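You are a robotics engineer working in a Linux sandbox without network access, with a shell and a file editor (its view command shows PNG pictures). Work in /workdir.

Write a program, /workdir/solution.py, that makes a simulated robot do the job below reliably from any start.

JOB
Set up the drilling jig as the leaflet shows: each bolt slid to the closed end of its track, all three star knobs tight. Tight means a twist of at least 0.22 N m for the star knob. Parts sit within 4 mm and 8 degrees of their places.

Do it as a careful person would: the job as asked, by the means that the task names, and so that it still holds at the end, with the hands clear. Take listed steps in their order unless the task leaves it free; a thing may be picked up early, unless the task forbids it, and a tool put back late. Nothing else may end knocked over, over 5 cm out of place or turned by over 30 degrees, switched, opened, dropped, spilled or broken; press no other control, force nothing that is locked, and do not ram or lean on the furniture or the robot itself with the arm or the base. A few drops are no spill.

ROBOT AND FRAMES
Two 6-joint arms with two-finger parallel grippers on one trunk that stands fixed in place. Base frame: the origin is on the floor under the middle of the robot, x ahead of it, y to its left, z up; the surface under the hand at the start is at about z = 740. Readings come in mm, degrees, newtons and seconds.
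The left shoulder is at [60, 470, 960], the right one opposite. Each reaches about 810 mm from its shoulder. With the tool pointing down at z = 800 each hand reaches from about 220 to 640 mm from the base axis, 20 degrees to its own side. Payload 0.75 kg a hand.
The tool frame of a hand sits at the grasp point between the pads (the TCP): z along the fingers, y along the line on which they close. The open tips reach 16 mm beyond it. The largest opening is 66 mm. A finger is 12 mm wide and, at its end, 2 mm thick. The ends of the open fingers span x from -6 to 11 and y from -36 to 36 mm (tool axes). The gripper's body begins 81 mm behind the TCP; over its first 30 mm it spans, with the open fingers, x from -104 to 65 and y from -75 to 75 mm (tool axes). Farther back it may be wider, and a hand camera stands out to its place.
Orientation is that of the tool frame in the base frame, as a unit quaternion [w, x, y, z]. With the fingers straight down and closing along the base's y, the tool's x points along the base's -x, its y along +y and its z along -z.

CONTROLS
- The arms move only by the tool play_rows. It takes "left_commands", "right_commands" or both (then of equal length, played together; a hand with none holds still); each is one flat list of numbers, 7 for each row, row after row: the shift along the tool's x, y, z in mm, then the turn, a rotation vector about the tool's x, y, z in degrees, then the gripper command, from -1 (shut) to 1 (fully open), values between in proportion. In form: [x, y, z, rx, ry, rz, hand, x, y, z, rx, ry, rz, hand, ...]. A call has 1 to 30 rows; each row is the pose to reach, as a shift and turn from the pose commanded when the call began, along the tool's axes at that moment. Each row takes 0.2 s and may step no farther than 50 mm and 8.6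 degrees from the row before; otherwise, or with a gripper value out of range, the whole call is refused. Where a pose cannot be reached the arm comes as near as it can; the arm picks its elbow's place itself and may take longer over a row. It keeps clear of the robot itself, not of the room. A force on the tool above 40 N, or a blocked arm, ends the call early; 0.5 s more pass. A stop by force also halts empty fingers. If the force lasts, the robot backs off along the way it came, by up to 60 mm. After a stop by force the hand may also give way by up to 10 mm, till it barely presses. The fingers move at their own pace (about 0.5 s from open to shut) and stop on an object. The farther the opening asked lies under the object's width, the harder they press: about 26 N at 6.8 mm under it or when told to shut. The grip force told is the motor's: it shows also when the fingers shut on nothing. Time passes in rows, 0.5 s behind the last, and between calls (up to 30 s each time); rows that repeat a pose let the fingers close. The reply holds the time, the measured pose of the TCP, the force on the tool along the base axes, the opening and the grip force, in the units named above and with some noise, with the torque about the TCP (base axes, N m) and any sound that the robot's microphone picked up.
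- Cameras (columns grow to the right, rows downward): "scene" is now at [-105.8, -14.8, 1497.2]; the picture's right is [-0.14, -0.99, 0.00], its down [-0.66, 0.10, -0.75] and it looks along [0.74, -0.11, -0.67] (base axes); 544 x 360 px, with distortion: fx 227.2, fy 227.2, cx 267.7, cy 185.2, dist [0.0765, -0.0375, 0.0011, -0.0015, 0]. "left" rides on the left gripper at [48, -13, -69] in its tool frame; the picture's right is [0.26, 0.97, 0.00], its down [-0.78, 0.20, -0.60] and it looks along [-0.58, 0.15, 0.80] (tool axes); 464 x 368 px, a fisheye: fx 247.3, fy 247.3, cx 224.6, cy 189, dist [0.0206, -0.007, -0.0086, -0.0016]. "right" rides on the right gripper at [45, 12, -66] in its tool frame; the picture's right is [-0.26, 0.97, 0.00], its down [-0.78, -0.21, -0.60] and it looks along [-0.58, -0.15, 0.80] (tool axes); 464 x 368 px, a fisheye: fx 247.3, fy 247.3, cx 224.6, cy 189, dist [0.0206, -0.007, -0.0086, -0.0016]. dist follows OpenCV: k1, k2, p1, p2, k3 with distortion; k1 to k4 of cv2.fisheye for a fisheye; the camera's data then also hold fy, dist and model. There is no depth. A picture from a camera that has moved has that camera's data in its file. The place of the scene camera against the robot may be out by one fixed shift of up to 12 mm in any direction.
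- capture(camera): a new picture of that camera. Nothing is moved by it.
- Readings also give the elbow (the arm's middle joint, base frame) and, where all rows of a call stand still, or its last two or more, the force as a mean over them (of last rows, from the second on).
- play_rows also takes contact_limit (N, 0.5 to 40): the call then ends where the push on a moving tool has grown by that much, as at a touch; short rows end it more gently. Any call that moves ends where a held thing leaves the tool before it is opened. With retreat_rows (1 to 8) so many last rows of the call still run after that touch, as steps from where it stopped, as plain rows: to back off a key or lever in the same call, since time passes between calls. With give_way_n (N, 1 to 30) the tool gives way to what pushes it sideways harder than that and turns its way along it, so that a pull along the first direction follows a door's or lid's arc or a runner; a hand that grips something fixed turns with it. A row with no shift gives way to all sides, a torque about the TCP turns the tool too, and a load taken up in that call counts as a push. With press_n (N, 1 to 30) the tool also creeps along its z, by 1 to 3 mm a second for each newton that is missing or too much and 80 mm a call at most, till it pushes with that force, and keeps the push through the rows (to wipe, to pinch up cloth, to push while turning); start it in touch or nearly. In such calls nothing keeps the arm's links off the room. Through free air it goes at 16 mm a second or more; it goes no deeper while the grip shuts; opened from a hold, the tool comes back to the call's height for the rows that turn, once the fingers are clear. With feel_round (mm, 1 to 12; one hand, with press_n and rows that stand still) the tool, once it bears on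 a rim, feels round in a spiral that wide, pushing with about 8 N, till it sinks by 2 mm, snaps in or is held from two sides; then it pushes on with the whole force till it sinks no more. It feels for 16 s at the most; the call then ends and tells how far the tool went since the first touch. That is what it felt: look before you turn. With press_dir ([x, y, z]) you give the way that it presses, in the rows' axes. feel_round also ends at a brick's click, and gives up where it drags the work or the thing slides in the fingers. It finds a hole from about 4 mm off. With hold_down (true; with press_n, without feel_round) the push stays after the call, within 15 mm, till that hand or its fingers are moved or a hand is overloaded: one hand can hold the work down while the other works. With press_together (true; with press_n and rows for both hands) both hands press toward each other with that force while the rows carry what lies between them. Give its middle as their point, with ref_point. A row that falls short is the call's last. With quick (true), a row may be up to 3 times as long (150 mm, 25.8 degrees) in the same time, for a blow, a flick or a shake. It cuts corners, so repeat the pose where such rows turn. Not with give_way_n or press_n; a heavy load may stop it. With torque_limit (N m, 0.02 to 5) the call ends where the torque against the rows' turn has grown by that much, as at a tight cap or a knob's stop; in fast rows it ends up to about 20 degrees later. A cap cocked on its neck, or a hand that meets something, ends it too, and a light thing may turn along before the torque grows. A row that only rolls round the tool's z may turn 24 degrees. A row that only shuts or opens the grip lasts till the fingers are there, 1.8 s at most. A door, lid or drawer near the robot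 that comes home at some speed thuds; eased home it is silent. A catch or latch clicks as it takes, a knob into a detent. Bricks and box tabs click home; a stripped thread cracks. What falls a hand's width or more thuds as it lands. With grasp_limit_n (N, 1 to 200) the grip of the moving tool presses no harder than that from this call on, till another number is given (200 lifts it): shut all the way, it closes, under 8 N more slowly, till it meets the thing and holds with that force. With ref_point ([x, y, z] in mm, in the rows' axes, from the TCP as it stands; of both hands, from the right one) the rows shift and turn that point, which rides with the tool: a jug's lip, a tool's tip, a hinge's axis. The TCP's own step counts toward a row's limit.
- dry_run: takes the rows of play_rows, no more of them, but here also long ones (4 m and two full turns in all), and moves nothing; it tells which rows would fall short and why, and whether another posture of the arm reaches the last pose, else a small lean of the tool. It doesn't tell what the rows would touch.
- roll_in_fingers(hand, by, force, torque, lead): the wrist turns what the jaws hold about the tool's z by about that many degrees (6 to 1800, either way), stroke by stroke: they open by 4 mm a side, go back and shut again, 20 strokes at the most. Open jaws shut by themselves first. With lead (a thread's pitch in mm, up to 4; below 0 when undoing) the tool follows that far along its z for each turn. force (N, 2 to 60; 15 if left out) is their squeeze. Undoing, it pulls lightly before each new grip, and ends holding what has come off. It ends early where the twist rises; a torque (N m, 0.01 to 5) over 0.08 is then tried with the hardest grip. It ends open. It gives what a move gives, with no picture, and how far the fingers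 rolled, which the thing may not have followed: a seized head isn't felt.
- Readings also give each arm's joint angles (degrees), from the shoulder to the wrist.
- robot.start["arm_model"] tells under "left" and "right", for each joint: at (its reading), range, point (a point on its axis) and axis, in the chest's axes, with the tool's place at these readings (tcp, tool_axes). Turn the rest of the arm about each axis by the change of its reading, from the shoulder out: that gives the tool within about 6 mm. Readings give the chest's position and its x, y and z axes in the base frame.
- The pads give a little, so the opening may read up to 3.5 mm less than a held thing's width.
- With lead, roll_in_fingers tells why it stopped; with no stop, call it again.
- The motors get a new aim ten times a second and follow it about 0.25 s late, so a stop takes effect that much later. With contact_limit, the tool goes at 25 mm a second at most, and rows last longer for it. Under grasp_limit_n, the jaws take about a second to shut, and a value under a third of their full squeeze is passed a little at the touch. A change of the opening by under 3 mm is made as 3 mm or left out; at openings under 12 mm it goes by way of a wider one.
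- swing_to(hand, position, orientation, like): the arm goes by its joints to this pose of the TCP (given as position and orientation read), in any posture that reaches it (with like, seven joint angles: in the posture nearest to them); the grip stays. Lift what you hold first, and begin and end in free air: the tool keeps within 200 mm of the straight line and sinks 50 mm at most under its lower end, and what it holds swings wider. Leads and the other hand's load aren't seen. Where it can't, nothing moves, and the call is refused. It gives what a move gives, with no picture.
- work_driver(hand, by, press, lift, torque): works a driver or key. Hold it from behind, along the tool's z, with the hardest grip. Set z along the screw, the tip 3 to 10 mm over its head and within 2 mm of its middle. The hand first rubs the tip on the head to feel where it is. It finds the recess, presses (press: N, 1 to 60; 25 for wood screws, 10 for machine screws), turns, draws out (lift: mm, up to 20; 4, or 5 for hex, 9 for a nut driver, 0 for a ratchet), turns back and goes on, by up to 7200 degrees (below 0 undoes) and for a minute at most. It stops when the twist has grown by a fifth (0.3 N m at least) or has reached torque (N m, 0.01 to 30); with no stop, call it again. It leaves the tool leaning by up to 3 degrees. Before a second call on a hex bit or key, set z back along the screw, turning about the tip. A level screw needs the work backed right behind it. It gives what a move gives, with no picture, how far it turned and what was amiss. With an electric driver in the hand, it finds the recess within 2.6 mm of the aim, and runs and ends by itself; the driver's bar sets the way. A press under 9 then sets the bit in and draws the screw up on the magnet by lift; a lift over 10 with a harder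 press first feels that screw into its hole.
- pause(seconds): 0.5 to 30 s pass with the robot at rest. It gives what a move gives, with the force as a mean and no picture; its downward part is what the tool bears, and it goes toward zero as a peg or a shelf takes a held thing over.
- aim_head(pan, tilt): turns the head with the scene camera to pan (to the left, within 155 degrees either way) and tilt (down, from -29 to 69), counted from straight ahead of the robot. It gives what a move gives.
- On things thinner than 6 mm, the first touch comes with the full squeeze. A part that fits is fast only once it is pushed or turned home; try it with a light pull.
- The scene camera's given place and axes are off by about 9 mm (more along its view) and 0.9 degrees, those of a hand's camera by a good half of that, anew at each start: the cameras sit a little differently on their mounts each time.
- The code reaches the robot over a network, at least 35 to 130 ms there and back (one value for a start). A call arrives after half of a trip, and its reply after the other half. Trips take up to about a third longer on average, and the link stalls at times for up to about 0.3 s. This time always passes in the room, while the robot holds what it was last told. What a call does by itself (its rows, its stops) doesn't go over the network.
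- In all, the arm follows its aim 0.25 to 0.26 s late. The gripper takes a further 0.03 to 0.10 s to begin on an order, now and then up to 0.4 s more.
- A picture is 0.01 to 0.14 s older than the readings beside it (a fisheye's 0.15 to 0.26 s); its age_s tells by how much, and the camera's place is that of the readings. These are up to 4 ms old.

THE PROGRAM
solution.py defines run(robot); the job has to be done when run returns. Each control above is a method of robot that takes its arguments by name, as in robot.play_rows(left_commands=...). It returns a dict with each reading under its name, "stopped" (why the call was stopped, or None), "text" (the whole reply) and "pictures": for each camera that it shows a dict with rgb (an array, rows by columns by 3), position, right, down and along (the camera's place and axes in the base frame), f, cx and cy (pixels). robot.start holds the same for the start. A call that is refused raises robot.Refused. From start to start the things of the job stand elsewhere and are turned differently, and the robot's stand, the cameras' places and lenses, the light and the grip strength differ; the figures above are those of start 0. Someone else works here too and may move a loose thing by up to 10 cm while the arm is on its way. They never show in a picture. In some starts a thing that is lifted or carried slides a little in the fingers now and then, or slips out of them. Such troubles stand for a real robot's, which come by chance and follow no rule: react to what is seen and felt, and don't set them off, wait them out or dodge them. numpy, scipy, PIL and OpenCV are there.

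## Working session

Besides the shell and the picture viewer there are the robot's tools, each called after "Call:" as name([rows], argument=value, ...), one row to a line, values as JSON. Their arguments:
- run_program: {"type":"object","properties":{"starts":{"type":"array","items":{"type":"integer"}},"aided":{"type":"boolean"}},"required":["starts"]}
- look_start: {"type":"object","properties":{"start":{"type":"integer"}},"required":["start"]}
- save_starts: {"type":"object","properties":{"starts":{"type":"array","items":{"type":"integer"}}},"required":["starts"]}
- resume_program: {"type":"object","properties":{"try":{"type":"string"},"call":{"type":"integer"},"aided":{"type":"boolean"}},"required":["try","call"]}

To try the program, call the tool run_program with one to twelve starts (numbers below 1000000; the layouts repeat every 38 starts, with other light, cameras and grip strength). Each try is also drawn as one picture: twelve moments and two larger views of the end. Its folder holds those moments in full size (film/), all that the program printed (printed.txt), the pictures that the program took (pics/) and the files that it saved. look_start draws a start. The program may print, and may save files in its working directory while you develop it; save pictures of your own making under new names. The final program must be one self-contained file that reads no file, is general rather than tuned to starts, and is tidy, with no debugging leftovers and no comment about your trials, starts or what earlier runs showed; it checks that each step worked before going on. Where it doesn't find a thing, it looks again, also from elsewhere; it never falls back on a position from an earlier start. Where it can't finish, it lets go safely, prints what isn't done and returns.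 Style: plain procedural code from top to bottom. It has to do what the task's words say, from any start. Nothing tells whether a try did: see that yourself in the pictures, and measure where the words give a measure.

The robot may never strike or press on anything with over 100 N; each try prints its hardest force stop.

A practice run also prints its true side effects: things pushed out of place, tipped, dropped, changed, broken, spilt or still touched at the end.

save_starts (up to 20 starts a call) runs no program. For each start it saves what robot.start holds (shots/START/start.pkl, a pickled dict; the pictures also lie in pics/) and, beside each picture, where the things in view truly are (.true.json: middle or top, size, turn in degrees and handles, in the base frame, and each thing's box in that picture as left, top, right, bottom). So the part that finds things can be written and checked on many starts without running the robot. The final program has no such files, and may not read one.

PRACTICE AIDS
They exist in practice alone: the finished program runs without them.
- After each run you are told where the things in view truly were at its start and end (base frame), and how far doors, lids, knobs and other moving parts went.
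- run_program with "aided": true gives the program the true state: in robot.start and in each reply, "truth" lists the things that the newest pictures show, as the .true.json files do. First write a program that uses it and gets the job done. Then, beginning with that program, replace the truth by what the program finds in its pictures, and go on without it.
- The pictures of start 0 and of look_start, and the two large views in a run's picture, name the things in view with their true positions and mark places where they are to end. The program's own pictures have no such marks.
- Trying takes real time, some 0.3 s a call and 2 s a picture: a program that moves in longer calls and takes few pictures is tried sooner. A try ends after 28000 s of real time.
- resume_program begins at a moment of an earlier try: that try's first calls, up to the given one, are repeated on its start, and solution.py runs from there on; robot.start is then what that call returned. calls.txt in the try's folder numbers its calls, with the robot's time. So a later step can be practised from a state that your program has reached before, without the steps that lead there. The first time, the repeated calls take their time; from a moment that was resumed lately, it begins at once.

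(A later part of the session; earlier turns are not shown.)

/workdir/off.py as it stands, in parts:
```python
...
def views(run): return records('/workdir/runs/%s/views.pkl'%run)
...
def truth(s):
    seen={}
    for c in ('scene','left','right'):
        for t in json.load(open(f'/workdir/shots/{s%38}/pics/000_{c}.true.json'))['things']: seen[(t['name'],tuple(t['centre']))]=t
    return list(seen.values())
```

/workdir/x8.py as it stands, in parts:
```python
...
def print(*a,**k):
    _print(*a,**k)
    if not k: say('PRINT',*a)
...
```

```bash
cd /workdir; sed -n 331,563p src/j_fitting.py; cat src/k_steps.py src/z_run.py
```

```text
    twin = inv(step['way'][0]) @ best_way(cell, arm, step)[0]
    arm.update(grip=twin @ arm['grip'], hold=twin @ arm['hold'])
    for level in (0.3, -0.3, 0.8, 0, -0.6, 0.5):
        stand_up(cell, arm, step)
        gate, carry = cell['base'] @ step['way'][-1] @ NOSE, turn('x', -1.5) @ inv(NOSE) @ arm['grip']
        point = spot(inv(carry))
        go(cell, arm, gate @ shift(0, -4, 19) @ carry)
        poise(arm, gate @ shift(0, -4, 8) @ carry, point)
        gate = see_mouth(cell, arm, step)
        trim(arm, gate @ shift(y=-2) @ carry, point)
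        lower(arm, gate @ carry, point, level + 3)
        trim(arm, gate @ shift(y=0.5) @ carry, point, 1)
        try:
            inside = work_in(cell, arm, step, gate, level)
        except Trouble:
            inside = False
        if inside or not back_out(cell, arm, step):
            step['part'] = arm['load']
            let_go(arm, 24, 'fitted')
            return
    raise Trouble(f"{step['name']} does not enter its track")


def find_in_track(cell, arm, step):
    """See how far a bolt in its track is from the closed end, looking from elsewhere too if it does not show at once."""
    seat, bolt, view = step['seat'], step['part'], snap(arm)
    guess, track = spot(inv(cell['base'] @ seat) @ bolt['pose'])[1], np.arange(2, 8 - step['length'], -3)
    for next_look in (guess, track[-1], track.mean(), None):
        jig = see_jig(cell, view)[step['on']]
        screens = screens_of(cell, bolt) + [planes @ inv(cell['base']) for planes in BASE['solids']]
        for places, needed in ((track[np.abs(track - guess) < 10], 0.22), (track, 0.38)):
            fit = max((refine([view], KINDS['bolt'], jig @ seat @ shift(y=y), [0.7, 2, 0.7, 2.5, 1, 1], (5, 3, 2, 2), screens=screens)
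                       for y in places), key=lambda fit: fit['across'][1])
            say(' in track', gap(jig @ seat, fit['pose']), fit['across'][1]); overlay(view, 'bolt', fit['pose'])
            if fit['across'][1] > needed:
                y = spot(inv(jig @ seat) @ fit['pose'])[1]
                bolt['pose'] = cell['base'] @ seat @ shift(y=y)
                return -y
        if next_look is not None:
            view = look_at(cell, spot(cell['base'] @ seat, 0, next_look, 20), 170, arm, spot(view['eye']))[1]
    give_up_on(cell, step, {'match': 0}, 'is not in its track')


def push_home(cell, step):
    """Push a bolt along its track, low on its shank and with the inside of one finger, so that it cannot bind."""
    seat, bolt = step['seat'], step['part']
    left = norm(spot(bolt['pose']) - spot(cell['base'] @ seat))
    land = terrain(height_map(cell, others(cell, bolt)))
    costs = np.array([pushing_costs(cell[side], step, cell['base'], left + 8, land) for side in SIDES])
    costs += [[0.5 * (norm(spot(tool(cell[side])) - spot(bolt['pose'])) > 150)] for side in SIDES]
    a, k = np.unravel_index(costs.argmin(), costs.shape)
    say('push', a, costs.min(), 180 - tilt(PUSHES[k]))
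    if not np.isfinite(costs[a, k]):
        raise Trouble(f"{step['name']} cannot be reached")
    arm = cell[list(SIDES)[a]]

    def at(to_go, height=0):
        return jig @ seat @ shift(0, -to_go, height) @ PUSHES[k]

    for attempt in range(5):
        jig, arm['opening'] = cell['base'], PUSH_OPENING
        go(cell, arm, at(left + 10, 38), rest=2)
        left = find_in_track(cell, arm, step)
        if left < 1.2 + 0.35 * attempt:
            return
        jig, arm['opening'] = cell['base'], PUSH_OPENING
        if norm(spot(tool(arm)) - spot(at(left + 10, 38))) > 15:
            go(cell, arm, at(left + 10, 38), rest=2)
            jig = see_jig(cell, snap(arm))[step['on']]
        poise(arm, at(left + 9, 0.5), (0, 0, 16))
        for to_go in np.linspace(left, 4, 2 + int(left / 45)):
            glide(arm, at(to_go), step=7, rest=1)
        jig = see_jig(cell, snap(arm))[step['on']]
        for to_go in (0, -2, -3):
            trim(arm, at(to_go), (0, 0, 16), 1)
        glide(arm, at(8, 2), step=8)
        bolt['pose'], left = cell['base'] @ seat, 0
    raise Trouble(f"{step['name']} does not reach the end of its track")


# ---------------------------------------------------------------- the knobs

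ROLL_LIMIT, TWIST, KNOB_OPENING = 166.0, 0.33, 56.0
KNOB_HOLD = shift(z=KNOB_HEIGHT + 1) @ DOWN


def start_knob(cell, arm, step):
    """Set a knob on its bolt and, pressing lightly, turn it as far as the wrist goes, so that the thread takes."""
    goal, point = thread_on(cell, arm, step)
    ease(arm, -np.clip(offset(aimed(arm), goal, point)[2] - 4.5, 0, 4) * UP)
    say(' pressing', offset(tool(arm), goal, point), pressing(arm, point), arm['q'][5])
    roll(arm, ROLL_LIMIT)
    step['part'] = arm['load']
    step['part'].update(pose=tool(arm) @ inv(arm['grip']), state='fitted')
    arm['load'] = None
    set_fingers(arm, KNOB_OPENING)
    face_jig(cell, arm)
    fit, _, height = see_knob(cell, snap(arm), step, 10)
    if fit['on bolt'] and height < 2:
        give_up_on(cell, step, fit, 'has missed its bolt')


def see_knob(cell, view, step, reach):
    """Look for a knob on its bolt, within some reach of the track's end; return the fit, the seat and the height over it."""
    jig = see_jig(cell, view)
    seat = jig[step['on']] @ step['seat']
    guesses = [seat @ shift(z=z) @ turn('z', yaw) for z in (0, 3.5, 7) for yaw in range(0, 60, 6)]
    shifts = np.outer(np.arange(0, -reach, -2), seat[:3, :3] @ step['toward'])
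    fit = see_fitted(cell, view, step['part'], guesses, shifts, belief(seat, (0, 0, 30), [2, 2, 3, 1.5, 1.5, 8]))
    off = gap(seat, fit['pose'])
    say(' knob', off, fit['match'], gap(jig[step['track']] @ step['seat'], fit['pose'])[:2])
    fit['on bolt'] = fit['match'] > 0.3 and abs(np.cross(off[:3], step['toward'])[2]) < 6 and off[2] < 11
    if fit['on bolt']:
        step['part']['pose'] = fit['pose']
    return fit, jig[step['track']] @ step['seat'], off[2]


def face_jig(cell, arm):
    """Turn the hand so that its camera looks toward the middle of the jig."""
    turns = np.arange(-ROLL_LIMIT, ROLL_LIMIT, 10)
    tools = inv(cell['base']) @ tool(arm) @ np.array([turn('z', angle - arm['q'][5]) for angle in turns])
    roll(arm, turns[(turns / 1000 - tools[:, :2, 0] @ unit(tools[0, :2, 3])).argmin()])


def return_to_knob(cell, step):
    """See whether a knob sits on its bolt, and bring an open hand over it."""
    eye = None
    for second_look in (False, True):
        view = look_at(cell, spot(cell['base'] @ step['seat'], z=25), 170, None, eye)[1]
        fit, eye = see_knob(cell, view, step, 40)[0], spot(view['eye'])
        if fit['on bolt']:
            break
        if second_look:
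            give_up_on(cell, step, fit, 'is not on its bolt')
    holds = flat(*spot(fit['pose'])[:2], 0, spot(step['seat'])[2] + TABLE) @ KINDS['knob']['twins'] @ KNOB_HOLD
    arm = min((cell[side] for side in SIDES), key=lambda arm: strain(arm, holds).min())
    if not np.isfinite(strain(arm, holds).min()):
        raise Trouble(f"{step['name']} cannot be reached")
    arm['opening'] = KNOB_OPENING
    go(cell, arm, shift(z=25) @ holds[strain(arm, holds).argmin()], rest=2)
    return arm


def grip_knob(cell, arm, step, seat, pull, way):
    """Wind the wrist back against a way of turning and grip the knob, drawing it some way toward the closed end.

    Return the twist that the wrist shows when it turns freely.
    """
    pose = step['part']['pose']
    axis = spot(pose, z=30) + pull * cell['base'][:3, :3] @ step['toward']
    holds = flat(*axis[:2], heading(pose), seat[2, 3] + 1) @ KINDS['knob']['twins'] @ KNOB_HOLD
    angles = joints_for(arm, holds)[:, 5]
    first = np.where(np.abs(angles) < ROLL_LIMIT, -way * angles, -999).argmax()
    idle = abs(roll(arm, angles[first]))
    for limit in (4, 7, 8):
        if norm(offset(tool(arm), holds[first], (0, 0, 8)) * [1, 1, 1, 2, 2, 0]) > limit:
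            glide(arm, holds[first], step=6, rest=1)
    trim(arm, holds[first], (0, 0, 8), 2)
    say('  hold', offset(tool(arm), holds[first], (0, 0, 8)), 'pull', pull, 'idle', idle)
    set_fingers(arm, 0)
    if arm['width'] < 30:
        raise Trouble(f"{step['name']} is not between the fingers")
    return idle


def hand_over_knob(cell, step):
    """The open hand that stands over a knob; one is brought there if need be."""
    hold = spot(step['part']['pose'] @ KNOB_HOLD)
    near = [cell[side] for side in SIDES if norm(spot(tool(cell[side])) - hold) < 15]
    return near[0] if near else return_to_knob(cell, step)


def watch_knob(cell, arm, step):
    """Look at the knob under the hand; return its seat, its height over that, and its distance from the closed end."""
    knob = step['part']
    face_jig(cell, arm)
    fit, seat, height = see_knob(cell, snap(arm), step, 7 + norm((spot(knob['pose']) - spot(cell['base'] @ step['seat']))[:2]))
    if not fit['on bolt']:
        raise Trouble(f"{step['name']} is not seen under the hand")
    return seat, height, (spot(seat) - spot(knob['pose'])) @ cell['base'][:3, :3] @ step['toward']


def undo(cell, step, strokes, angle):
    """Turn a knob back by some strokes."""
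    arm = hand_over_knob(cell, step)
    for _ in range(strokes):
        grip_knob(cell, arm, step, watch_knob(cell, arm, step)[0], 0, -1)
        roll(arm, max(arm['q'][5] - angle, -ROLL_LIMIT))
        set_fingers(arm, KNOB_OPENING)
    return arm


def screw_down(cell, step):
    """Turn a knob stroke by stroke until it is tight, drawing its bolt toward the closed end all the while.

    Return the hand, and how far the knob is from that end.
    """
    arm, tight, idle = hand_over_knob(cell, step), False, []
    for _ in range(14):
        seat, height, to_go = watch_knob(cell, arm, step)
        if tight and height < 3:
            return arm, to_go
        if cell['base'][0, 3] < cell['edge'] + 45:
            raise Trouble('the base has come too near the edge')
        idle.append(grip_knob(cell, arm, step, seat, np.clip(to_go + 0.7, 0.7, 3.5 if step['on'] == 'stop' else 1.5), 1))
        twist = roll(arm, ROLL_LIMIT - 25, 21 if height > 2 else 13, torque_limit=0.18) - np.median(idle)
        say('  stroke', arm['q'][5], twist, arm['width'], 'to go', to_go)
        for k in range(9 * bool(arm['reply']['stopped'])):
            twist = roll(arm, min(arm['aim'][5] + 4, ROLL_LIMIT + 4), rest=2) - np.median(idle)
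            say('  twist', arm['q'][5], twist, arm['width'])
            if twist > TWIST + 0.05 or (k > 2 and twist < 0.1):
                break
        tight = twist > TWIST
        set_fingers(arm, KNOB_OPENING)
    raise Trouble(f"{step['name']} does not get tight")


def tighten(cell, step):
    """Get a knob tight. Where it has clamped its part short of the closed end, undo it and put that right."""
    for attempt in range(4):
        arm, to_go = screw_down(cell, step)
        say(' tight', to_go)
        if step['on'] == 'stop' and to_go > 2.2 + 0.8 * attempt:
            undo(cell, step, 1, 150)
            continue
        let_go(arm, KNOB_OPENING)
        if step['on'] == 'stop' or step['clamps'] is None or inspect(cell, step['clamps']) < 2.4 + 0.6 * attempt:
            return
        let_go(undo(cell, step, 4, 270), KNOB_OPENING)
        check_seat(cell, step['clamps'])
    raise Trouble(f"{step['name']} does not hold at the closed end")


# ---------------------------------------------------------------- the leaflet's steps

def new_step(name, kind, on, routines, seat, way, toward, camera, **more):
    """A step has a name, a kind of part, what bears that part, a routine that places it and one that finishes and checks it.

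    In the base's frame it has the part's seat, the poses through which the hand takes the part, the direction
    toward the closed end of the track concerned, and the side of the hand from which its camera sees the jig best.
    """
    return dict(more, name=name, kind=kind, on=on, place=routines[0], finish=routines[1], seat=seat, way=np.array(way),
                toward=np.r_[toward, 0.0], camera=np.array(camera), part=None, done=False)


def laying_step(kind, on, seat, toward, camera, rim, leads, lean, play, spread):
    """The part meets a rim or the bolts' tips with its leading points, at some height over its seat.

    It is let down with a lean to one side, can then slide by some play, and lies true within some spread.
    """
    return new_step('the ' + kind, kind, on, (lay_in, check_seat), seat, [shift(z=rim + 15) @ seat, seat], toward, camera,
                    rim=rim, leads=leads, lean=np.r_[lean, 0.0], play=play, spread=spread)


def bolt_step(name, on, seat, length, stand, camera):
    way = [flat(*stand, heading(seat), BASE_TOP), seat @ shift(y=-length - 10), seat @ shift(y=-length)]
    return new_step(name, 'bolt', on, (enter_track, push_home), seat, way, seat[:2, 1], camera, length=length)


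def knob_step(name, on, track, seat, toward, clamps):
    """The knob stands on one thing, its bolt is in the track of another, and it may be the first to clamp a laid part."""
    return new_step(name, 'knob', on, (start_knob, tighten), seat, [shift(z=29) @ seat, seat], toward, (0.6 * np.sign(seat[0, 3]), 0),
                    rim=14, leads=np.zeros((1, 3)), lean=np.r_[toward, 0.0], track=track, clamps=clamps)


def steps_of_leaflet():
    """The steps in their order. The first knob is the one whose twist swings the fence against the other track's end."""
    insert = laying_step('insert', 'base', shift(*POCKET, BASE_TOP - POCKET_DEPTH), (0, 0), (0, -0.3),
                         10, box(-25, 25, -25, 25, 0, 0), (0, 0), 1, [3] * 6)
    fence = laying_step('fence', 'base', SEATS['fence'], (0, 1), (0, 0),
                        32, lattice([-TRACK_X, TRACK_X], [FENCE_HOLE], [0]), (0, 1), 30, [0.8, 4, 0.4, 0.2, 0.2, 2])
    stop = laying_step('stop', 'fence', SEATS['stop'], (-1, 0), (-0.4, 0),
                       32, np.zeros((1, 3)), (-1, -1), 80, [4, 1.5, 1.5, 1.5, 1.5, 4])
    return [insert,
            bolt_step('the first bolt', 'base', shift(-TRACK_X, BOLT_Y, BASE_TOP - TRACK_DEPTH), BOLT_Y + 111, (-128, -72), (-1, 0)),
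            bolt_step('the second bolt', 'base', shift(TRACK_X, BOLT_Y, BASE_TOP - TRACK_DEPTH), BOLT_Y + 111, (128, -72), (1, 0)),
            fence,
            knob_step('the first knob', 'fence', 'base', shift(TRACK_X, BOLT_Y, BASE_TOP + FLANGE_TOP), (0, 1), fence),
            knob_step('the second knob', 'fence', 'base', shift(-TRACK_X, BOLT_Y, BASE_TOP + FLANGE_TOP), (0, 1), None),
            bolt_step('the third bolt', 'fence', SEATS['stop'] @ shift(z=-TRACK_DEPTH) @ turn('z', 90), 161 - THIRD_BOLT_X, (129, -35), (0, 1)),
            stop,
            knob_step('the third knob', 'stop', 'fence', SEATS['stop'] @ shift(z=STOP_PLATE), (-1, 0), stop)]


# ---------------------------------------------------------------- the job

def get_bearings(cell):
    """Learn how the cameras and arms are off, and where the large things lie."""
    for side in SIDES:
        park(cell[side])
        set_fingers(cell[side], FULL_WIDTH)
        for _ in range(4):
            if find_mount(cell[side]):
                break
            roll(cell[side], cell[side]['q'][5] + 30)
        cell[side]['errors'] = np.zeros(9)
    cell['robot'].aim_head(pan=0, tilt=52)
    before = in_scene(look_over(cell), BASE, (490, 40, TABLE), range(0, 360, 6))['pose']
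    cell.update({'base': before, 'rough base': np.r_[before[:2, 3], heading(before)], 'sightings': []})
    for side in SIDES:
        calibrate(cell, cell[side], 4)
        park(cell[side])
    scene = look_over(cell)
    after = in_scene(scene, BASE, spot(before), heading(before) + span(6, 3))['pose']
    say('scene twice', gap(before, after))
    if norm(gap(before, after)[[0, 1, 5]]) > 8:
        raise Trouble('the base has been moved')
    find_large_things(cell, dict(scene, eye=shift(*spot(cell['base']) - spot(after)) @ scene['eye']))


def free_hands(cell):
    """Put back what a hand still holds, and draw the hands up."""
    for arm in (cell[side] for side in SIDES):
        if arm['load'] and not holding(arm):
            arm['load']['pose'] = tool(arm) @ inv(arm['grip'])
            lose(cell, arm['load'])
            arm['load'] = None
        if arm['load']:
            set_down(cell, arm, safe_place(cell, arm))
        elif tool(arm)[2, 3] < TABLE + 130:
            let_go(arm, min(arm['width'] + 12, FULL_WIDTH))


def regain_bearings(cell):
    """Find the base again after a trouble."""
    try:
        see_jig(cell, look_at(cell, spot(cell['base'], z=BASE_TOP), 230)[1])
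    except Trouble:
        make_room(cell, None)
        move_base(cell, in_scene(look_over(cell), BASE, spot(cell['base']), heading(cell['base']) + span(60, 6))['pose'])
        see_jig(cell, look_at(cell, spot(cell['base'], z=BASE_TOP), 200)[1])


def doubt_bolts(cell, steps):
    """Have the bolts checked once more that a trouble may have shifted, unless something lies over them."""
    if any(missing(cell, kind) for kind in ('fence', 'stop')):
        return
    covers = widen(height_map(cell, [part for part in others(cell) if part['state'] == 'loose'], False), 8)
    for step in [step for step in steps if step['part']][::-1]:
        if step['kind'] != 'bolt' or height_at(covers, centre(step['part'])) > centre(step['part'])[2]:
            break
        step['done'] = False


def do_step(cell, step):
    for part in others(cell):
        if step['part'] is None and step['kind'] == part['kind'] == 'bolt' and tilt(part['pose']) < 15:
            x, y, z = spot(inv(cell['base'] @ step['seat']), *centre(part))
            if abs(x) < 4 and -step['length'] < y < 5 and 12 < z < 26:
                step['part'], part['state'] = part, 'fitted'
    if step['part'] is None:
        if step.get('clamps'):
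            check_seat(cell, step['clamps'])
        step['place'](cell, fetch(cell, step), step)
    step['finish'](cell, step)
    step['done'] = True


def work(cell, steps):
    """Do the steps that remain, beginning with a look at how things stand."""
    if 'edge' in cell:
        free_hands(cell)
        regain_bearings(cell)
    else:
        get_bearings(cell)
    take_stock(cell)
    doubt_bolts(cell, steps)
    for k, step in enumerate(steps):
        if not step['done']:
            arrange_base(cell, steps[k:])
            do_step(cell, step)


def run(robot):
    cell = {'robot': robot, 'parts': [], 'fixtures': {}, 'last seen': [], 'false leads': [], 'vain searches': 0, 'vain drags': 0}
    cell.update({side: new_arm(robot, side) for side in SIDES})
    steps, setbacks = steps_of_leaflet(), (Trouble, robot.Refused, ValueError)
    for _ in range(20):
        try:
            work(cell, steps)
            break
        except setbacks as trouble:
            print('Trouble:', trouble)
    for _ in range(3):
        try:
            free_hands(cell)
            make_room(cell, None)
            break
        except setbacks as trouble:
            print('Trouble:', trouble)
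    undone = [step['name'] for step in steps if not step['done']]
    print('Not done: ' + ', '.join(undone) if undone else 'The jig is set up.')
```

```bash
cd /workdir; cat devtail.py x8.py x9.py off.py t59.py v.py; ls runs | tail -40; df -h . | tail -1
```

```text
# ================= development hooks
import pickle, os, sys, time, json, traceback
np.set_printoptions(precision=1, suppress=True, linewidth=200)
DEV = {'n': 0, 'views': None, 'truth': {}, 'log': None, 't0': time.process_time(), 'clock': 0, 'cell': None}
def say(*a):
    with open('notes.txt', 'a') as f: f.write(' '.join(['[%d %.0fs]' % (DEV['n'], DEV['clock'])] + [str(round(float(x), 2) if isinstance(x, (float, np.floating)) else x) for x in a]) + '\n')
class Logged:
    def __init__(s, robot):
        s.r = robot; s.start = robot.start; s.Refused = robot.Refused
        DEV['log'] = open('log.pkl', 'wb'); DEV['views'] = open('views.pkl', 'wb'); DEV['last'] = robot.start
        DEV['truth'] = robot.start.get('truth')
    def __getattr__(s, name):
        def call(**k):
            DEV['n'] += 1
            r = getattr(s.r, name)(**k)
            if r.get('truth') is not None and name == 'capture': DEV['truth'] = r['truth']
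            DEV['clock'] = r.get('clock', DEV['clock'])
            pickle.dump((DEV['n'], name, k, {a: b for a, b in r.items() if a != 'pictures'}), DEV['log']); DEV['log'].flush()
            if r.get('stopped') or r.get('heard'): say('  <%s>' % name, (r.get('stopped') or '').split(';')[0], r.get('heard') or '')
            return r
        return call
def keep_view(view, **more):
    v = {k: x for k, x in view.items() if k not in ('slopes', 'tone', 'free', 'legible')}
    view['n'] = DEV['n']; v.update(more, n=DEV['n'], truth=DEV['truth'], tag=DEV.get('tag'))
    pickle.dump(v, DEV['views']); DEV['views'].flush()
    return view
_snap, _look_over = snap, look_over
def snap(arm): return keep_view(_snap(arm), side=arm['side'], mount=arm['mount'], width=arm['width'], errors=arm['errors'])
def look_over(cell): return keep_view(_look_over(cell), side='scene')
def strip(cell):
    robot = cell.pop('robot'); keep = {s: (cell[s].pop('robot'), cell[s].pop('reply')) for s in SIDES}
    steps = cell['steps']; cell['steps'] = [(t['part'], t['done']) for t in steps]
    data = pickle.dumps((DEV['n'], cell)); cell['steps'] = steps
    cell['robot'] = robot; cell.setdefault('vain drags',0)
    for s in SIDES: cell[s]['robot'], cell[s]['reply'] = keep[s]
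    return data
def checkpoint(cell, name):
    open('ck_%s.pkl' % name, 'wb').write(strip(cell)); say('checkpoint', name, 'cpu %.0f' % (time.process_time() - DEV['t0']))
def restore(robot, path):
    DEV['n'], cell = pickle.load(open('/workdir/runs/' + path, 'rb')); cell['robot'] = robot
    for side in SIDES: cell[side].update(robot=robot, reply=robot.start); cell[side].setdefault('adrift',False)
    steps = steps_of_leaflet()
    for t, (part, done) in zip(steps, cell['steps']): t.update(part=part, done=done)
    cell['steps'] = steps
    return cell
def overlay(view, kind, pose):
    with open('fits.pkl', 'ab') as f: pickle.dump((view['n'], kind, pose), f)
def spy(name, after=None, before=None):
    inner = globals()[name]
    def outer(*a, **k):
        memo = before(*a, **k) if before else None
        r = inner(*a, **k)
        if after: after(r, memo, *a, **k)
        return r
    globals()[name] = outer
def true_of(name, near):
    c = [t for t in DEV['truth'] or [] if t['name'] == name]
    return min(c, key=lambda t: norm(np.array(t['centre']) - near)) if c else None
NAMES = {'bolt': 'track bolt', 'knob': 'star knob', 'stop': 'fence stop', 'insert': 'backing insert', 'fence': 'jig fence'}
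def _refine_spy(r, m, *a, **k): DEV['fit'] = r
spy('refine', _refine_spy)
def _b(r, m, cell, view): say(' base', gap(m, r), 'm', DEV['fit']['match']); overlay(view, 'base', r)
def _l(r, m, cell, view, part): say(' loose', part['kind'], r, centre(part), 'moved', gap(m, part['pose']), 'm', part['match'], 'tilt', tilt(part['pose'])); overlay(view, part['kind'], part['pose'])
spy('see_loose', _l, lambda cell, view, part: part['pose'])
def _h(r, m, arm, view): say(' load', arm['load']['kind'], 'w', arm['width'], 'moved', gap(m, arm['grip']), 'm', DEV['fit']['match']); overlay(view, arm['load']['kind'], arm['load']['pose'])
spy('see_load', _h, lambda arm, view: arm['grip'])
def _t0(cell, move):
    t = move['part']['pose'] @ KINDS[move['part']['kind']]['twins'][move['twin']] @ KINDS[move['part']['kind']]['grips'][move['grip']]
    say('take', move['part']['kind'], move['arm']['side'], 'cost', move['cost'], 'grip', move['grip'], 'lean', 180 - tilt(t), 'to', None if move['stage'] is None else (spot(move['stage']), round(float(tilt(move['stage'])))))
spy('take', lambda r, m, cell, move: say(' took', r, 'w', move['arm']['width']), _t0)
spy('drag_base', lambda r, m, cell, t: say(' dragged to', spot(cell['base']), heading(cell['base'])), lambda cell, t: say('drag', spot(cell['base']), heading(cell['base']), '->', spot(t), heading(t)))
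spy('better_place', lambda r, m, *a: say('place cost', r[1], 'staying', r[2]))
spy('gather', lambda r, m, cell, views: say('parts', ' '.join('%s %.2f' % (p['kind'][:2], p['match']) for p in cell['parts'])))
def rel_truth(cell):
    b=true_of('jig base',spot(cell['base']))
    if not b: return
    for flip in (0,180):
        B=flat(*b['centre'][:2],b['yaw']+flip)
        if abs(wrap(heading(B)-heading(cell['base'])))<90: break
    say('   true',*['%s %s %d %d;'%(t['name'].split()[1],np.round(p).astype(int),round(wrap(t['yaw']-heading(B))),t['tilt']) for t in DEV['truth'] for p in [spot(inv(B),*t['centre'])] if t['name'] in NAMES.values() and abs(p[0])<170 and abs(p[1])<130])
def _d0(cell,step): checkpoint(cell,'%d'%DEV['n']); say('STEP',step['name'])
spy('do_step',lambda r,m,cell,step: rel_truth(cell),_d0)
def _f(r,m,cell,step): checkpoint(cell,'%d'%DEV['n'])
spy('fetch',_f)
def _su(r,m,cell,arm,step):
    tb=true_of('track bolt',spot(tool(arm))); tB=true_of('jig base',spot(cell['base']))
    if tb and tB: say(' yerr',wrap(tb['yaw']-tB['yaw']-heading(inv(cell['base'])@tool(arm)@inv(arm['grip'])),90),'tilt',tb['tilt'],'at',spot(inv(arm['grip']),z=15),'lean',180-tilt(tool(arm)),'elbow',arm['q'][2],'head',heading(inv(cell['base'])@tool(arm)))
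spy('stand_up',_su)
_print=print
def print(*a,**k):
    _print(*a,**k)
    if not k: say('PRINT',*a)
_work=work
def work(cell,steps):
    cell['steps']=steps
    try: _work(cell,steps)
    except Trouble: raise
    except Exception: say('CRASH',traceback.format_exc()); raise
    say('cpu',time.process_time()-DEV['t0'])
_run=run
def run(robot): _run(Logged(robot))
def run(robot):
    t=robot.start['clock']; L=Logged(robot)
    if abs(t-669)<5:
        cell=restore(L,'037_start17/ck_384.pkl'); DEV['clock']=t
        check_seat(cell,cell['steps'][3]); rel_truth(cell); say('END')
    elif abs(t-739)<5:
        cell=restore(L,'037_start17/ck_420.pkl'); s=cell['steps']; s[4],s[5]=s[5],s[4]; s[4]['clamps']=s[3]
        inspect(cell,s[3]); start_knob(cell,fetch(cell,s[4]),s[4]); rel_truth(cell); tighten(cell,s[4]); rel_truth(cell); say('END')
    else:
        cell=restore(L,'037_start26/ck_692.pkl'); s=cell['steps']
        try: start_knob(cell,[cell[k] for k in SIDES if cell[k]['load']][0],s[8])
        except Trouble as e: say('TROUBLE',e)
        work(cell,s)
from lib import *
import lib; lib.say=lib.overlay=lambda *a:None
import pickle,sys,time,glob,json
np.set_printoptions(precision=1,suppress=True,linewidth=200)
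def records(path):
    out=[]
    with open(path,'rb') as f:
        while True:
            try: out.append(pickle.load(f))
            except Exception: return out
def views(run): return records('/workdir/runs/%s/views.pkl'%run)
def ready(v):
    w=dict(v); w.update(develop(v,v['eye']))
    if v.get('mount') is not None: mask_fingers(w,v['mount'],v['width'])
    return w
def save(n,im): cv2.imwrite(n,np.ascontiguousarray(im[...,::-1]))
def draw(v,mts=(),scale=1.,around=None,half=60,mask=False):
    im=v['rgb'].copy()
    if mask: im[v['free']<.5]=im[v['free']<.5]//2+np.uint8([0,0,100])
    im=cv2.resize(im,None,fx=scale,fy=scale,interpolation=cv2.INTER_CUBIC)
    for m,T in mts:
        at=showing(v,m,T)[0]
        for u in pixels(v,apply(T,at)) if len(at) else []:
            x,y=np.round((u+.5)*scale-.5).astype(int)
            if 0<=x<im.shape[1]-1 and 0<=y<im.shape[0]-1: im[y:y+1+(scale>2),x:x+1+(scale>2)]=(0,255,0) if scale>1.2 else (255,0,255)
    if around is not None:
        u=(pixels(v,np.array([around],float))[0]*scale).astype(int); h=int(half*scale)
        im=cv2.getRectSubPix(im,(2*h,2*h),(float(u[0]),float(u[1])))
    im=np.ascontiguousarray(im[::-1,::-1] if v['model']=='fisheye' else im)
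    cv2.putText(im,str(v.get('n','')),(2,12),0,.45,(0,255,0))
    return im
def tile(ims,cols):
    h=max(i.shape[0] for i in ims); w=max(i.shape[1] for i in ims)
    W=np.zeros((h*((len(ims)+cols-1)//cols),w*cols,3),np.uint8)
    for k,i in enumerate(ims): W[k//cols*h:k//cols*h+i.shape[0],k%cols*w:k%cols*w+i.shape[1]]=i
    return W
def rectify(v,o,eu,ev,ur,vr,res,step=0):
    U,V=np.meshgrid(np.arange(ur[0],ur[1],res),np.arange(vr[1],vr[0],-res))
    uv=pixels(v,np.array(o)+U[...,None]*np.array(eu)+V[...,None]*np.array(ev)).astype(np.float32)
    im=cv2.remap(v['rgb'],uv,None,cv2.INTER_CUBIC); g=im.copy()
    if step:
        for u in np.arange(np.ceil(ur[0]/step)*step,ur[1],step):
            x=int(round((u-ur[0])/res)); cv2.line(g,(x,0),(x,im.shape[0]),(0,0,255),1); cv2.putText(im,'%g'%u,(x+2,10),0,.35,(0,255,0))
        for w in np.arange(np.ceil(vr[0]/step)*step,vr[1],step):
            y=int(round((vr[1]-w)/res)); cv2.line(g,(0,y),(im.shape[1],y),(0,0,255),1); cv2.putText(im,'%g'%w,(0,y-2),0,.35,(0,255,0))
    return cv2.addWeighted(g,.25,im,.75,0)
def truth(s):
    seen={}
    for c in ('scene','left','right'):
        for t in json.load(open(f'/workdir/shots/{s%38}/pics/000_{c}.true.json'))['things']: seen[(t['name'],tuple(t['centre']))]=t
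    return list(seen.values())
from off import *
import os
def load(run,n):
    ks=sorted(int(f[3:-4]) for f in os.listdir('runs/'+run) if f.startswith('ck_')); k=max(x for x in ks if x<=n)
    return pickle.load(open(f'runs/{run}/ck_{k}.pkl','rb'))[1]
for run,a,b in (('041_start77',218,225),('041_start77',609,616),('041_start77',661,669),('041_start77',718,725),('041_start77',759,767),('041_start77',777,785),('041_start80',234,241),('041_start80',682,690)):
    cell=load(run,b); V=[ready(v) for v in views(run) if a<=v['n']<=b and v['side']!='scene']
    last=cell['parts'].pop()
    tr=[t for v in V for t in v['truth'] if t['name']=='track bolt' and t['tilt']>60]
    print(run,[v['n'] for v in V],'found then',last['kind'],centre(last),round(last['match'],2),'true',tr[0]['centre'] if tr else None)
    plain=explain(cell,V); corners=leads(cell,plain,corner_strength,12)
    for p in corners:
        if taken(cell,p,26): continue
        r=[recognise(cell,vs,'bolt',p,22) for vs in (V,plain)]
        if max(x['match'] for x in r)>0.2: print('   ',p,*['| %s %.2f'%(centre(x),x['match']) for x in r], 'REAL' if tr and min(norm(centre(x)-tr[0]['centre']) for x in r)<12 else '')
from off import *
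# v.py run n,n,n [scale half] : crops round the tool tip with fits
run=sys.argv[1]; ns=[int(x) for x in sys.argv[2].split(',')]
scale=float(sys.argv[3]) if len(sys.argv)>3 else 1; half=int(sys.argv[4]) if len(sys.argv)>4 else 0
nofit=len(sys.argv)>5 and sys.argv[5]=='n'; cols=int(sys.argv[6]) if len(sys.argv)>6 else 3
V={v['n']:v for v in views(run)}; F=records(f'runs/{run}/fits.pkl'); ims=[]
for n in ns:
    v=ready(V[n]); m=[] if nofit else [(BASE if k=='base' else KINDS[k],T) for a,k,T in F if a==n]
    ims.append(draw(v,m,scale,spot(v['tool'],0,0,30) if half else None,half))
save('tmp/a.png',tile(ims,min(cols,len(ims))))
037_start26
037_start27
038_start17
039_start17
040_start28
040_start29
040_start30
040_start31
040_start32
040_start33
040_start34
040_start35
040_start36
040_start37
040_start55
040_start61
041_start74
041_start76
041_start77
041_start78
041_start79
041_start80
041_start81
041_start83
041_start88
041_start89
041_start90
041_start93
042_start102
042_start82
042_start84
042_start85
042_start86
042_start87
042_start91
042_start92
042_start94
042_start95
042_start96
042_start98
/dev/vda        252G   14G   68G  17% /
```

```bash
cd /workdir; cat > t61.py <<'E'
from off import *
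for s in range(38):
    T=truth(s)
    for t in T:
        if t['name']=='backing insert': print(s,t['centre'],t.get('yaw'),t.get('tilt'))
E
python t61.py; for r in 042_start87 042_start85; do echo $r; grep -n -i "insert\|parts\|PRINT" runs/$r/notes.txt | head -40; done
```

```text
0 [409.0, -420.0, 754.0] -8.0 0
1 [445.0, -380.0, 745.0] 4.0 0
2 [419.0, -440.0, 751.0] 123.0 10
3 [452.0, -295.0, 754.0] -114.0 0
4 [521.0, -382.0, 754.0] 44.0 0
6 [583.0, -403.0, 750.0] -46.0 8
7 [375.0, -261.0, 754.0] 157.0 0
8 [554.0, -410.0, 745.0] -126.0 0
9 [481.0, -478.0, 753.0] -117.0 13
10 [392.0, -376.0, 753.0] 70.0 15
11 [429.0, -480.0, 754.0] -166.0 19
12 [490.0, -435.0, 754.0] -136.0 0
13 [409.0, -343.0, 754.0] -40.0 0
14 [488.0, -478.0, 745.0] 150.0 0
15 [321.0, -210.0, 754.0] -68.0 0
16 [407.0, -426.0, 745.0] 135.0 0
17 [438.0, -402.0, 750.0] -40.0 8
18 [524.0, -369.0, 754.0] 56.0 0
19 [624.0, -309.0, 754.0] -103.0 0
20 [451.0, -363.0, 745.0] -73.0 0
21 [474.0, -413.0, 745.0] -120.0 0
22 [351.0, -260.0, 754.0] -129.0 0
23 [422.0, -405.0, 754.0] 51.0 0
24 [426.0, -411.0, 745.0] 100.0 0
25 [419.0, -472.0, 753.0] 7.0 16
26 [605.0, -527.0, 745.0] 145.0 0
27 [406.0, -300.0, 754.0] 109.0 0
28 [361.0, -206.0, 754.0] -6.0 0
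29 [534.0, -414.0, 745.0] 124.0 0
30 [442.0, -359.0, 754.0] -55.0 0
31 [368.0, -310.0, 754.0] 68.0 0
32 [348.0, -283.0, 754.0] -87.0 0
33 [451.0, -345.0, 754.0] -138.0 0
34 [405.0, -287.0, 754.0] 143.0 0
35 [420.0, -324.0, 754.0] 108.0 0
36 [380.0, -263.0, 754.0] -113.0 0
37 [398.0, -368.0, 754.0] 179.0 0
042_start87
2:[39 91s] parts fe 0.67 kn 0.77 kn 0.73 kn 0.50 bo 0.55 bo 0.47 bo 0.46
3:[52 117s] parts fe 0.67 kn 0.77 kn 0.73 kn 0.50 bo 0.55 bo 0.47 bo 0.46 st 0.79 in 0.37
12:[67 151s] STEP the insert
13:[67 151s] take insert right cost 3.68 grip 3 lean 3.81 to None
14:[69 158s]  loose insert True [ 425.4 -483.3  747.4] moved [ 4.8  2.7  2.6 -3.5 -7.3  1.8] m 0.42 tilt 6.86
16:[79 171s] take insert right cost 3.24 grip 4 lean 3.15 to None
17:[81 173s]  loose insert False [ 425.4 -483.3  747.4] moved [-0. -0. -0. -0.  0. -0.] m 0.42 tilt 6.86
18:[83 178s]  loose insert False [ 425.4 -483.3  747.4] moved [-0. -0. -0. -0.  0. -0.] m 0.42 tilt 6.86
19:[83 178s] PRINT Trouble: the insert is not where it was
21:[94 197s] parts fe 0.67 kn 0.77 kn 0.73 kn 0.50 bo 0.55 bo 0.47 bo 0.46 st 0.79
22:[106 216s] parts fe 0.67 kn 0.77 kn 0.73 kn 0.50 bo 0.55 bo 0.47 bo 0.46 st 0.79
23:[120 247s] parts fe 0.67 kn 0.77 kn 0.73 kn 0.50 bo 0.55 bo 0.47 bo 0.46 st 0.79
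24:[133 272s] parts fe 0.67 kn 0.77 kn 0.73 kn 0.50 bo 0.55 bo 0.47 bo 0.46 st 0.79
27:[133 272s] STEP the insert
28:[133 272s] PRINT Trouble: no insert can be brought to its place
30:[144 296s] parts fe 0.67 kn 0.77 kn 0.73 kn 0.50 bo 0.55 bo 0.47 bo 0.46 st 0.79
31:[156 316s] parts fe 0.67 kn 0.77 kn 0.73 kn 0.50 bo 0.55 bo 0.47 bo 0.46 st 0.79
32:[170 345s] parts fe 0.67 kn 0.77 kn 0.73 kn 0.50 bo 0.55 bo 0.47 bo 0.46 st 0.79
33:[183 370s] parts fe 0.67 kn 0.77 kn 0.73 kn 0.50 bo 0.55 bo 0.47 bo 0.46 st 0.79
36:[183 370s] STEP the insert
37:[183 370s] PRINT Trouble: no insert can be brought to its place
39:[194 395s] parts fe 0.67 kn 0.77 kn 0.73 kn 0.50 bo 0.55 bo 0.47 bo 0.46 st 0.79
40:[206 414s] parts fe 0.67 kn 0.77 kn 0.73 kn 0.50 bo 0.55 bo 0.47 bo 0.46 st 0.79
41:[220 444s] parts fe 0.67 kn 0.77 kn 0.73 kn 0.50 bo 0.55 bo 0.47 bo 0.46 st 0.79
42:[233 469s] parts fe 0.67 kn 0.77 kn 0.73 kn 0.50 bo 0.55 bo 0.47 bo 0.46 st 0.79
45:[233 469s] STEP the insert
46:[233 469s] PRINT Trouble: no insert can be brought to its place
48:[244 494s] parts fe 0.67 kn 0.77 kn 0.73 kn 0.50 bo 0.55 bo 0.47 bo 0.46 st 0.79
49:[256 513s] parts fe 0.67 kn 0.77 kn 0.73 kn 0.50 bo 0.55 bo 0.47 bo 0.46 st 0.79
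50:[270 543s] parts fe 0.67 kn 0.77 kn 0.73 kn 0.50 bo 0.55 bo 0.47 bo 0.46 st 0.79
51:[283 568s] parts fe 0.67 kn 0.77 kn 0.73 kn 0.50 bo 0.55 bo 0.47 bo 0.46 st 0.79
54:[283 568s] STEP the insert
55:[283 568s] PRINT Trouble: no insert can be brought to its place
57:[294 592s] parts fe 0.67 kn 0.77 kn 0.73 kn 0.50 bo 0.55 bo 0.47 bo 0.46 st 0.79
58:[306 611s] parts fe 0.67 kn 0.77 kn 0.73 kn 0.50 bo 0.55 bo 0.47 bo 0.46 st 0.79
59:[320 645s] parts fe 0.67 kn 0.77 kn 0.73 kn 0.50 bo 0.55 bo 0.47 bo 0.46 st 0.79
60:[333 670s] parts fe 0.67 kn 0.77 kn 0.73 kn 0.50 bo 0.55 bo 0.47 bo 0.46 st 0.79
63:[333 670s] STEP the insert
64:[333 670s] PRINT Trouble: no insert can be brought to its place
66:[344 693s] parts fe 0.67 kn 0.77 kn 0.73 kn 0.50 bo 0.55 bo 0.47 bo 0.46 st 0.79
042_start85
2:[40 99s] parts fe 0.57 kn 0.80 kn 0.70 kn 0.65 bo 0.58 bo 0.50 bo 0.47
3:[53 126s] parts fe 0.57 kn 0.80 kn 0.70 kn 0.65 bo 0.58 bo 0.50 bo 0.47 st 0.50
4:[67 156s] parts fe 0.57 kn 0.80 kn 0.70 kn 0.65 bo 0.58 bo 0.50 bo 0.47 st 0.50
10:[95 216s] parts fe 0.57 kn 0.80 kn 0.70 kn 0.65 bo 0.58 bo 0.50 bo 0.47 st 0.50
11:[108 239s] parts fe 0.57 kn 0.80 kn 0.70 kn 0.65 bo 0.58 bo 0.50 bo 0.47 st 0.50
12:[122 268s] parts fe 0.57 kn 0.80 kn 0.70 kn 0.65 bo 0.58 bo 0.50 bo 0.47 st 0.50
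16:[122 268s] STEP the insert
17:[122 268s] PRINT Trouble: no insert can be brought to its place
19:[137 297s] parts fe 0.57 kn 0.80 kn 0.70 kn 0.65 bo 0.58 bo 0.50 bo 0.47 st 0.50
20:[150 320s] parts fe 0.57 kn 0.80 kn 0.70 kn 0.65 bo 0.58 bo 0.50 bo 0.47 st 0.50
21:[164 349s] parts fe 0.57 kn 0.80 kn 0.70 kn 0.65 bo 0.58 bo 0.50 bo 0.47 st 0.50
24:[164 349s] STEP the insert
25:[164 349s] PRINT Trouble: no insert can be brought to its place
27:[179 378s] parts fe 0.57 kn 0.80 kn 0.70 kn 0.65 bo 0.58 bo 0.50 bo 0.47 st 0.50
28:[192 401s] parts fe 0.57 kn 0.80 kn 0.70 kn 0.65 bo 0.58 bo 0.50 bo 0.47 st 0.50
29:[206 430s] parts fe 0.57 kn 0.80 kn 0.70 kn 0.65 bo 0.58 bo 0.50 bo 0.47 st 0.50
32:[206 430s] STEP the insert
33:[206 430s] PRINT Trouble: no insert can be brought to its place
35:[221 460s] parts fe 0.57 kn 0.80 kn 0.70 kn 0.65 bo 0.58 bo 0.50 bo 0.47 st 0.50
36:[234 482s] parts fe 0.57 kn 0.80 kn 0.70 kn 0.65 bo 0.58 bo 0.50 bo 0.47 st 0.50
37:[248 510s] parts fe 0.57 kn 0.80 kn 0.70 kn 0.65 bo 0.58 bo 0.50 bo 0.47 st 0.50
40:[248 510s] STEP the insert
41:[248 510s] PRINT Trouble: no insert can be brought to its place
43:[263 540s] parts fe 0.57 kn 0.80 kn 0.70 kn 0.65 bo 0.58 bo 0.50 bo 0.47 st 0.50
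44:[276 562s] parts fe 0.57 kn 0.80 kn 0.70 kn 0.65 bo 0.58 bo 0.50 bo 0.47 st 0.50 in 0.36
47:[276 562s] STEP the insert
48:[276 562s] take insert right cost 7.07 grip 2 lean 7.24 to None
49:[278 572s]  loose insert True [ 486.8 -470.6  751. ] moved [  2.9   2.2   5.9   6.5 -16.9  -2.7] m 0.71 tilt 13.49
51:[278 572s] take insert right cost 0.11 grip 3 lean 13.49 to None
52:[280 574s]  loose insert True [ 487.1 -468.9  750.1] moved [ 0.9  0.4 -1.2  0.8  5.8 -0.1] m 0.58 tilt 8.26
55:[288 588s]  load insert w 49.1 moved [-2.1  0.5  4.2  0.9  1.   0.5] m 0.67
57:[295 594s]  load insert w 49.1 moved [-1.  -0.2 -0.5  0.5  4.1 -0.4] m 0.76
65:[303 599s]  load insert w 49.1 moved [-0.6 -0.1 -0.1 -0.1  2.2 -0. ] m 0.78
72:[308 608s]    true insert [ 20 -42  20] -90 0;
99:[373 688s]    true insert [ 20 -42  20] -90 0; bolt [-99  68  38] -1 0;
131:[448 792s]    true insert [ 20 -42  20] -90 0; bolt [-99  68  38] -1 0; bolt [100  68  38] 2 0;
162:[484 834s]    true insert [ 20 -42  20] -90 0; fence [ 1 49 42] 0 0; bolt [-99  68  38] 0 0; bolt [100  69  38] 0 0;
245:[601 1040s]    true insert [ 20 -42  20] -90 0; fence [ 0 48 42] 0 0; bolt [-99  69  38] -1 0; bolt [101  68  39] -6 0; knob [101  68  62] -161 0;
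314:[691 1185s]    true insert [ 19 -42  20] -90 0; fence [ 0 48 42] 0 0; bolt [-100   68   39] -6 0; bolt [100  67  39] -6 0; knob [-100   68   62] -155 0; knob [100  67  62] -161 0;
351:[775 1312s]    true insert [ 19 -42  20] -90 0; fence [ 0 48 42] 0 0; bolt [-100   68   39] -6 0; bolt [100  67  39] -6 0; bolt [-41  22  70] 89 0; knob [-100   68   62] -155 0; knob [100  67  62] -161 0;
```

```bash
cd /workdir; ls runs | awk -F_start '{l=$2%38; if (l==2||l==6||l==9||l==10||l==11||l==17||l==25) print $0, l}'; python - <<'E'
from off import *
V=views('042_start87')
print([ (v['n'],v['side']) for v in V if v['n']<100])
for v in V:
    if v['n'] in (69,81,83): print(v['n'],[t for t in v['truth'] if 'insert' in t['name']])
E
python v.py 042_start87 69,81,83 1.5 0 y 3
```

```text
022_start6 6
028_start6 6
028_start9 9
029_start10 10
029_start11 11
029_start6 6
029_start9 9
030_start10 10
030_start11 11
030_start6 6
030_start9 9
031_start11 11
031_start6 6
032_start10 10
032_start11 11
032_start2 2
032_start6 6
032_start9 9
033_start17 17
037_start17 17
037_start25 25
038_start17 17
039_start17 17
040_start55 17
041_start78 2
041_start93 17
042_start82 6
042_start85 9
042_start86 10
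042_start87 11
[(2, 'left'), (4, 'right'), (6, 'scene'), (8, 'left'), (10, 'left'), (12, 'left'), (15, 'left'), (18, 'right'), (20, 'right'), (22, 'right'), (24, 'right'), (27, 'scene'), (29, 'left'), (31, 'left'), (33, 'left'), (35, 'left'), (37, 'left'), (39, 'left'), (42, 'right'), (44, 'right'), (46, 'right'), (48, 'right'), (50, 'right'), (52, 'right'), (54, 'right'), (67, 'right'), (69, 'right'), (81, 'right'), (83, 'right'), (86, 'right'), (88, 'right'), (90, 'right'), (92, 'right'), (94, 'right'), (96, 'right'), (98, 'right')]
69 [{'name': 'backing insert', 'centre': [428.0, -480.0, 754.0], 'size': [50.0, 50.0, 11.0], 'yaw': -166.0, 'tilt': 19, 'foot_top_z': [740.0, 768.0]}]
81 [{'name': 'backing insert', 'centre': [431.0, -480.0, 765.0], 'size': [50.0, 50.0, 11.0], 'yaw': -167.0, 'tilt': 90, 'foot_top_z': [740.0, 790.0]}]
83 [{'name': 'backing insert', 'centre': [431.0, -480.0, 765.0], 'size': [50.0, 50.0, 11.0], 'yaw': -167.0, 'tilt': 90, 'foot_top_z': [740.0, 790.0]}]
```

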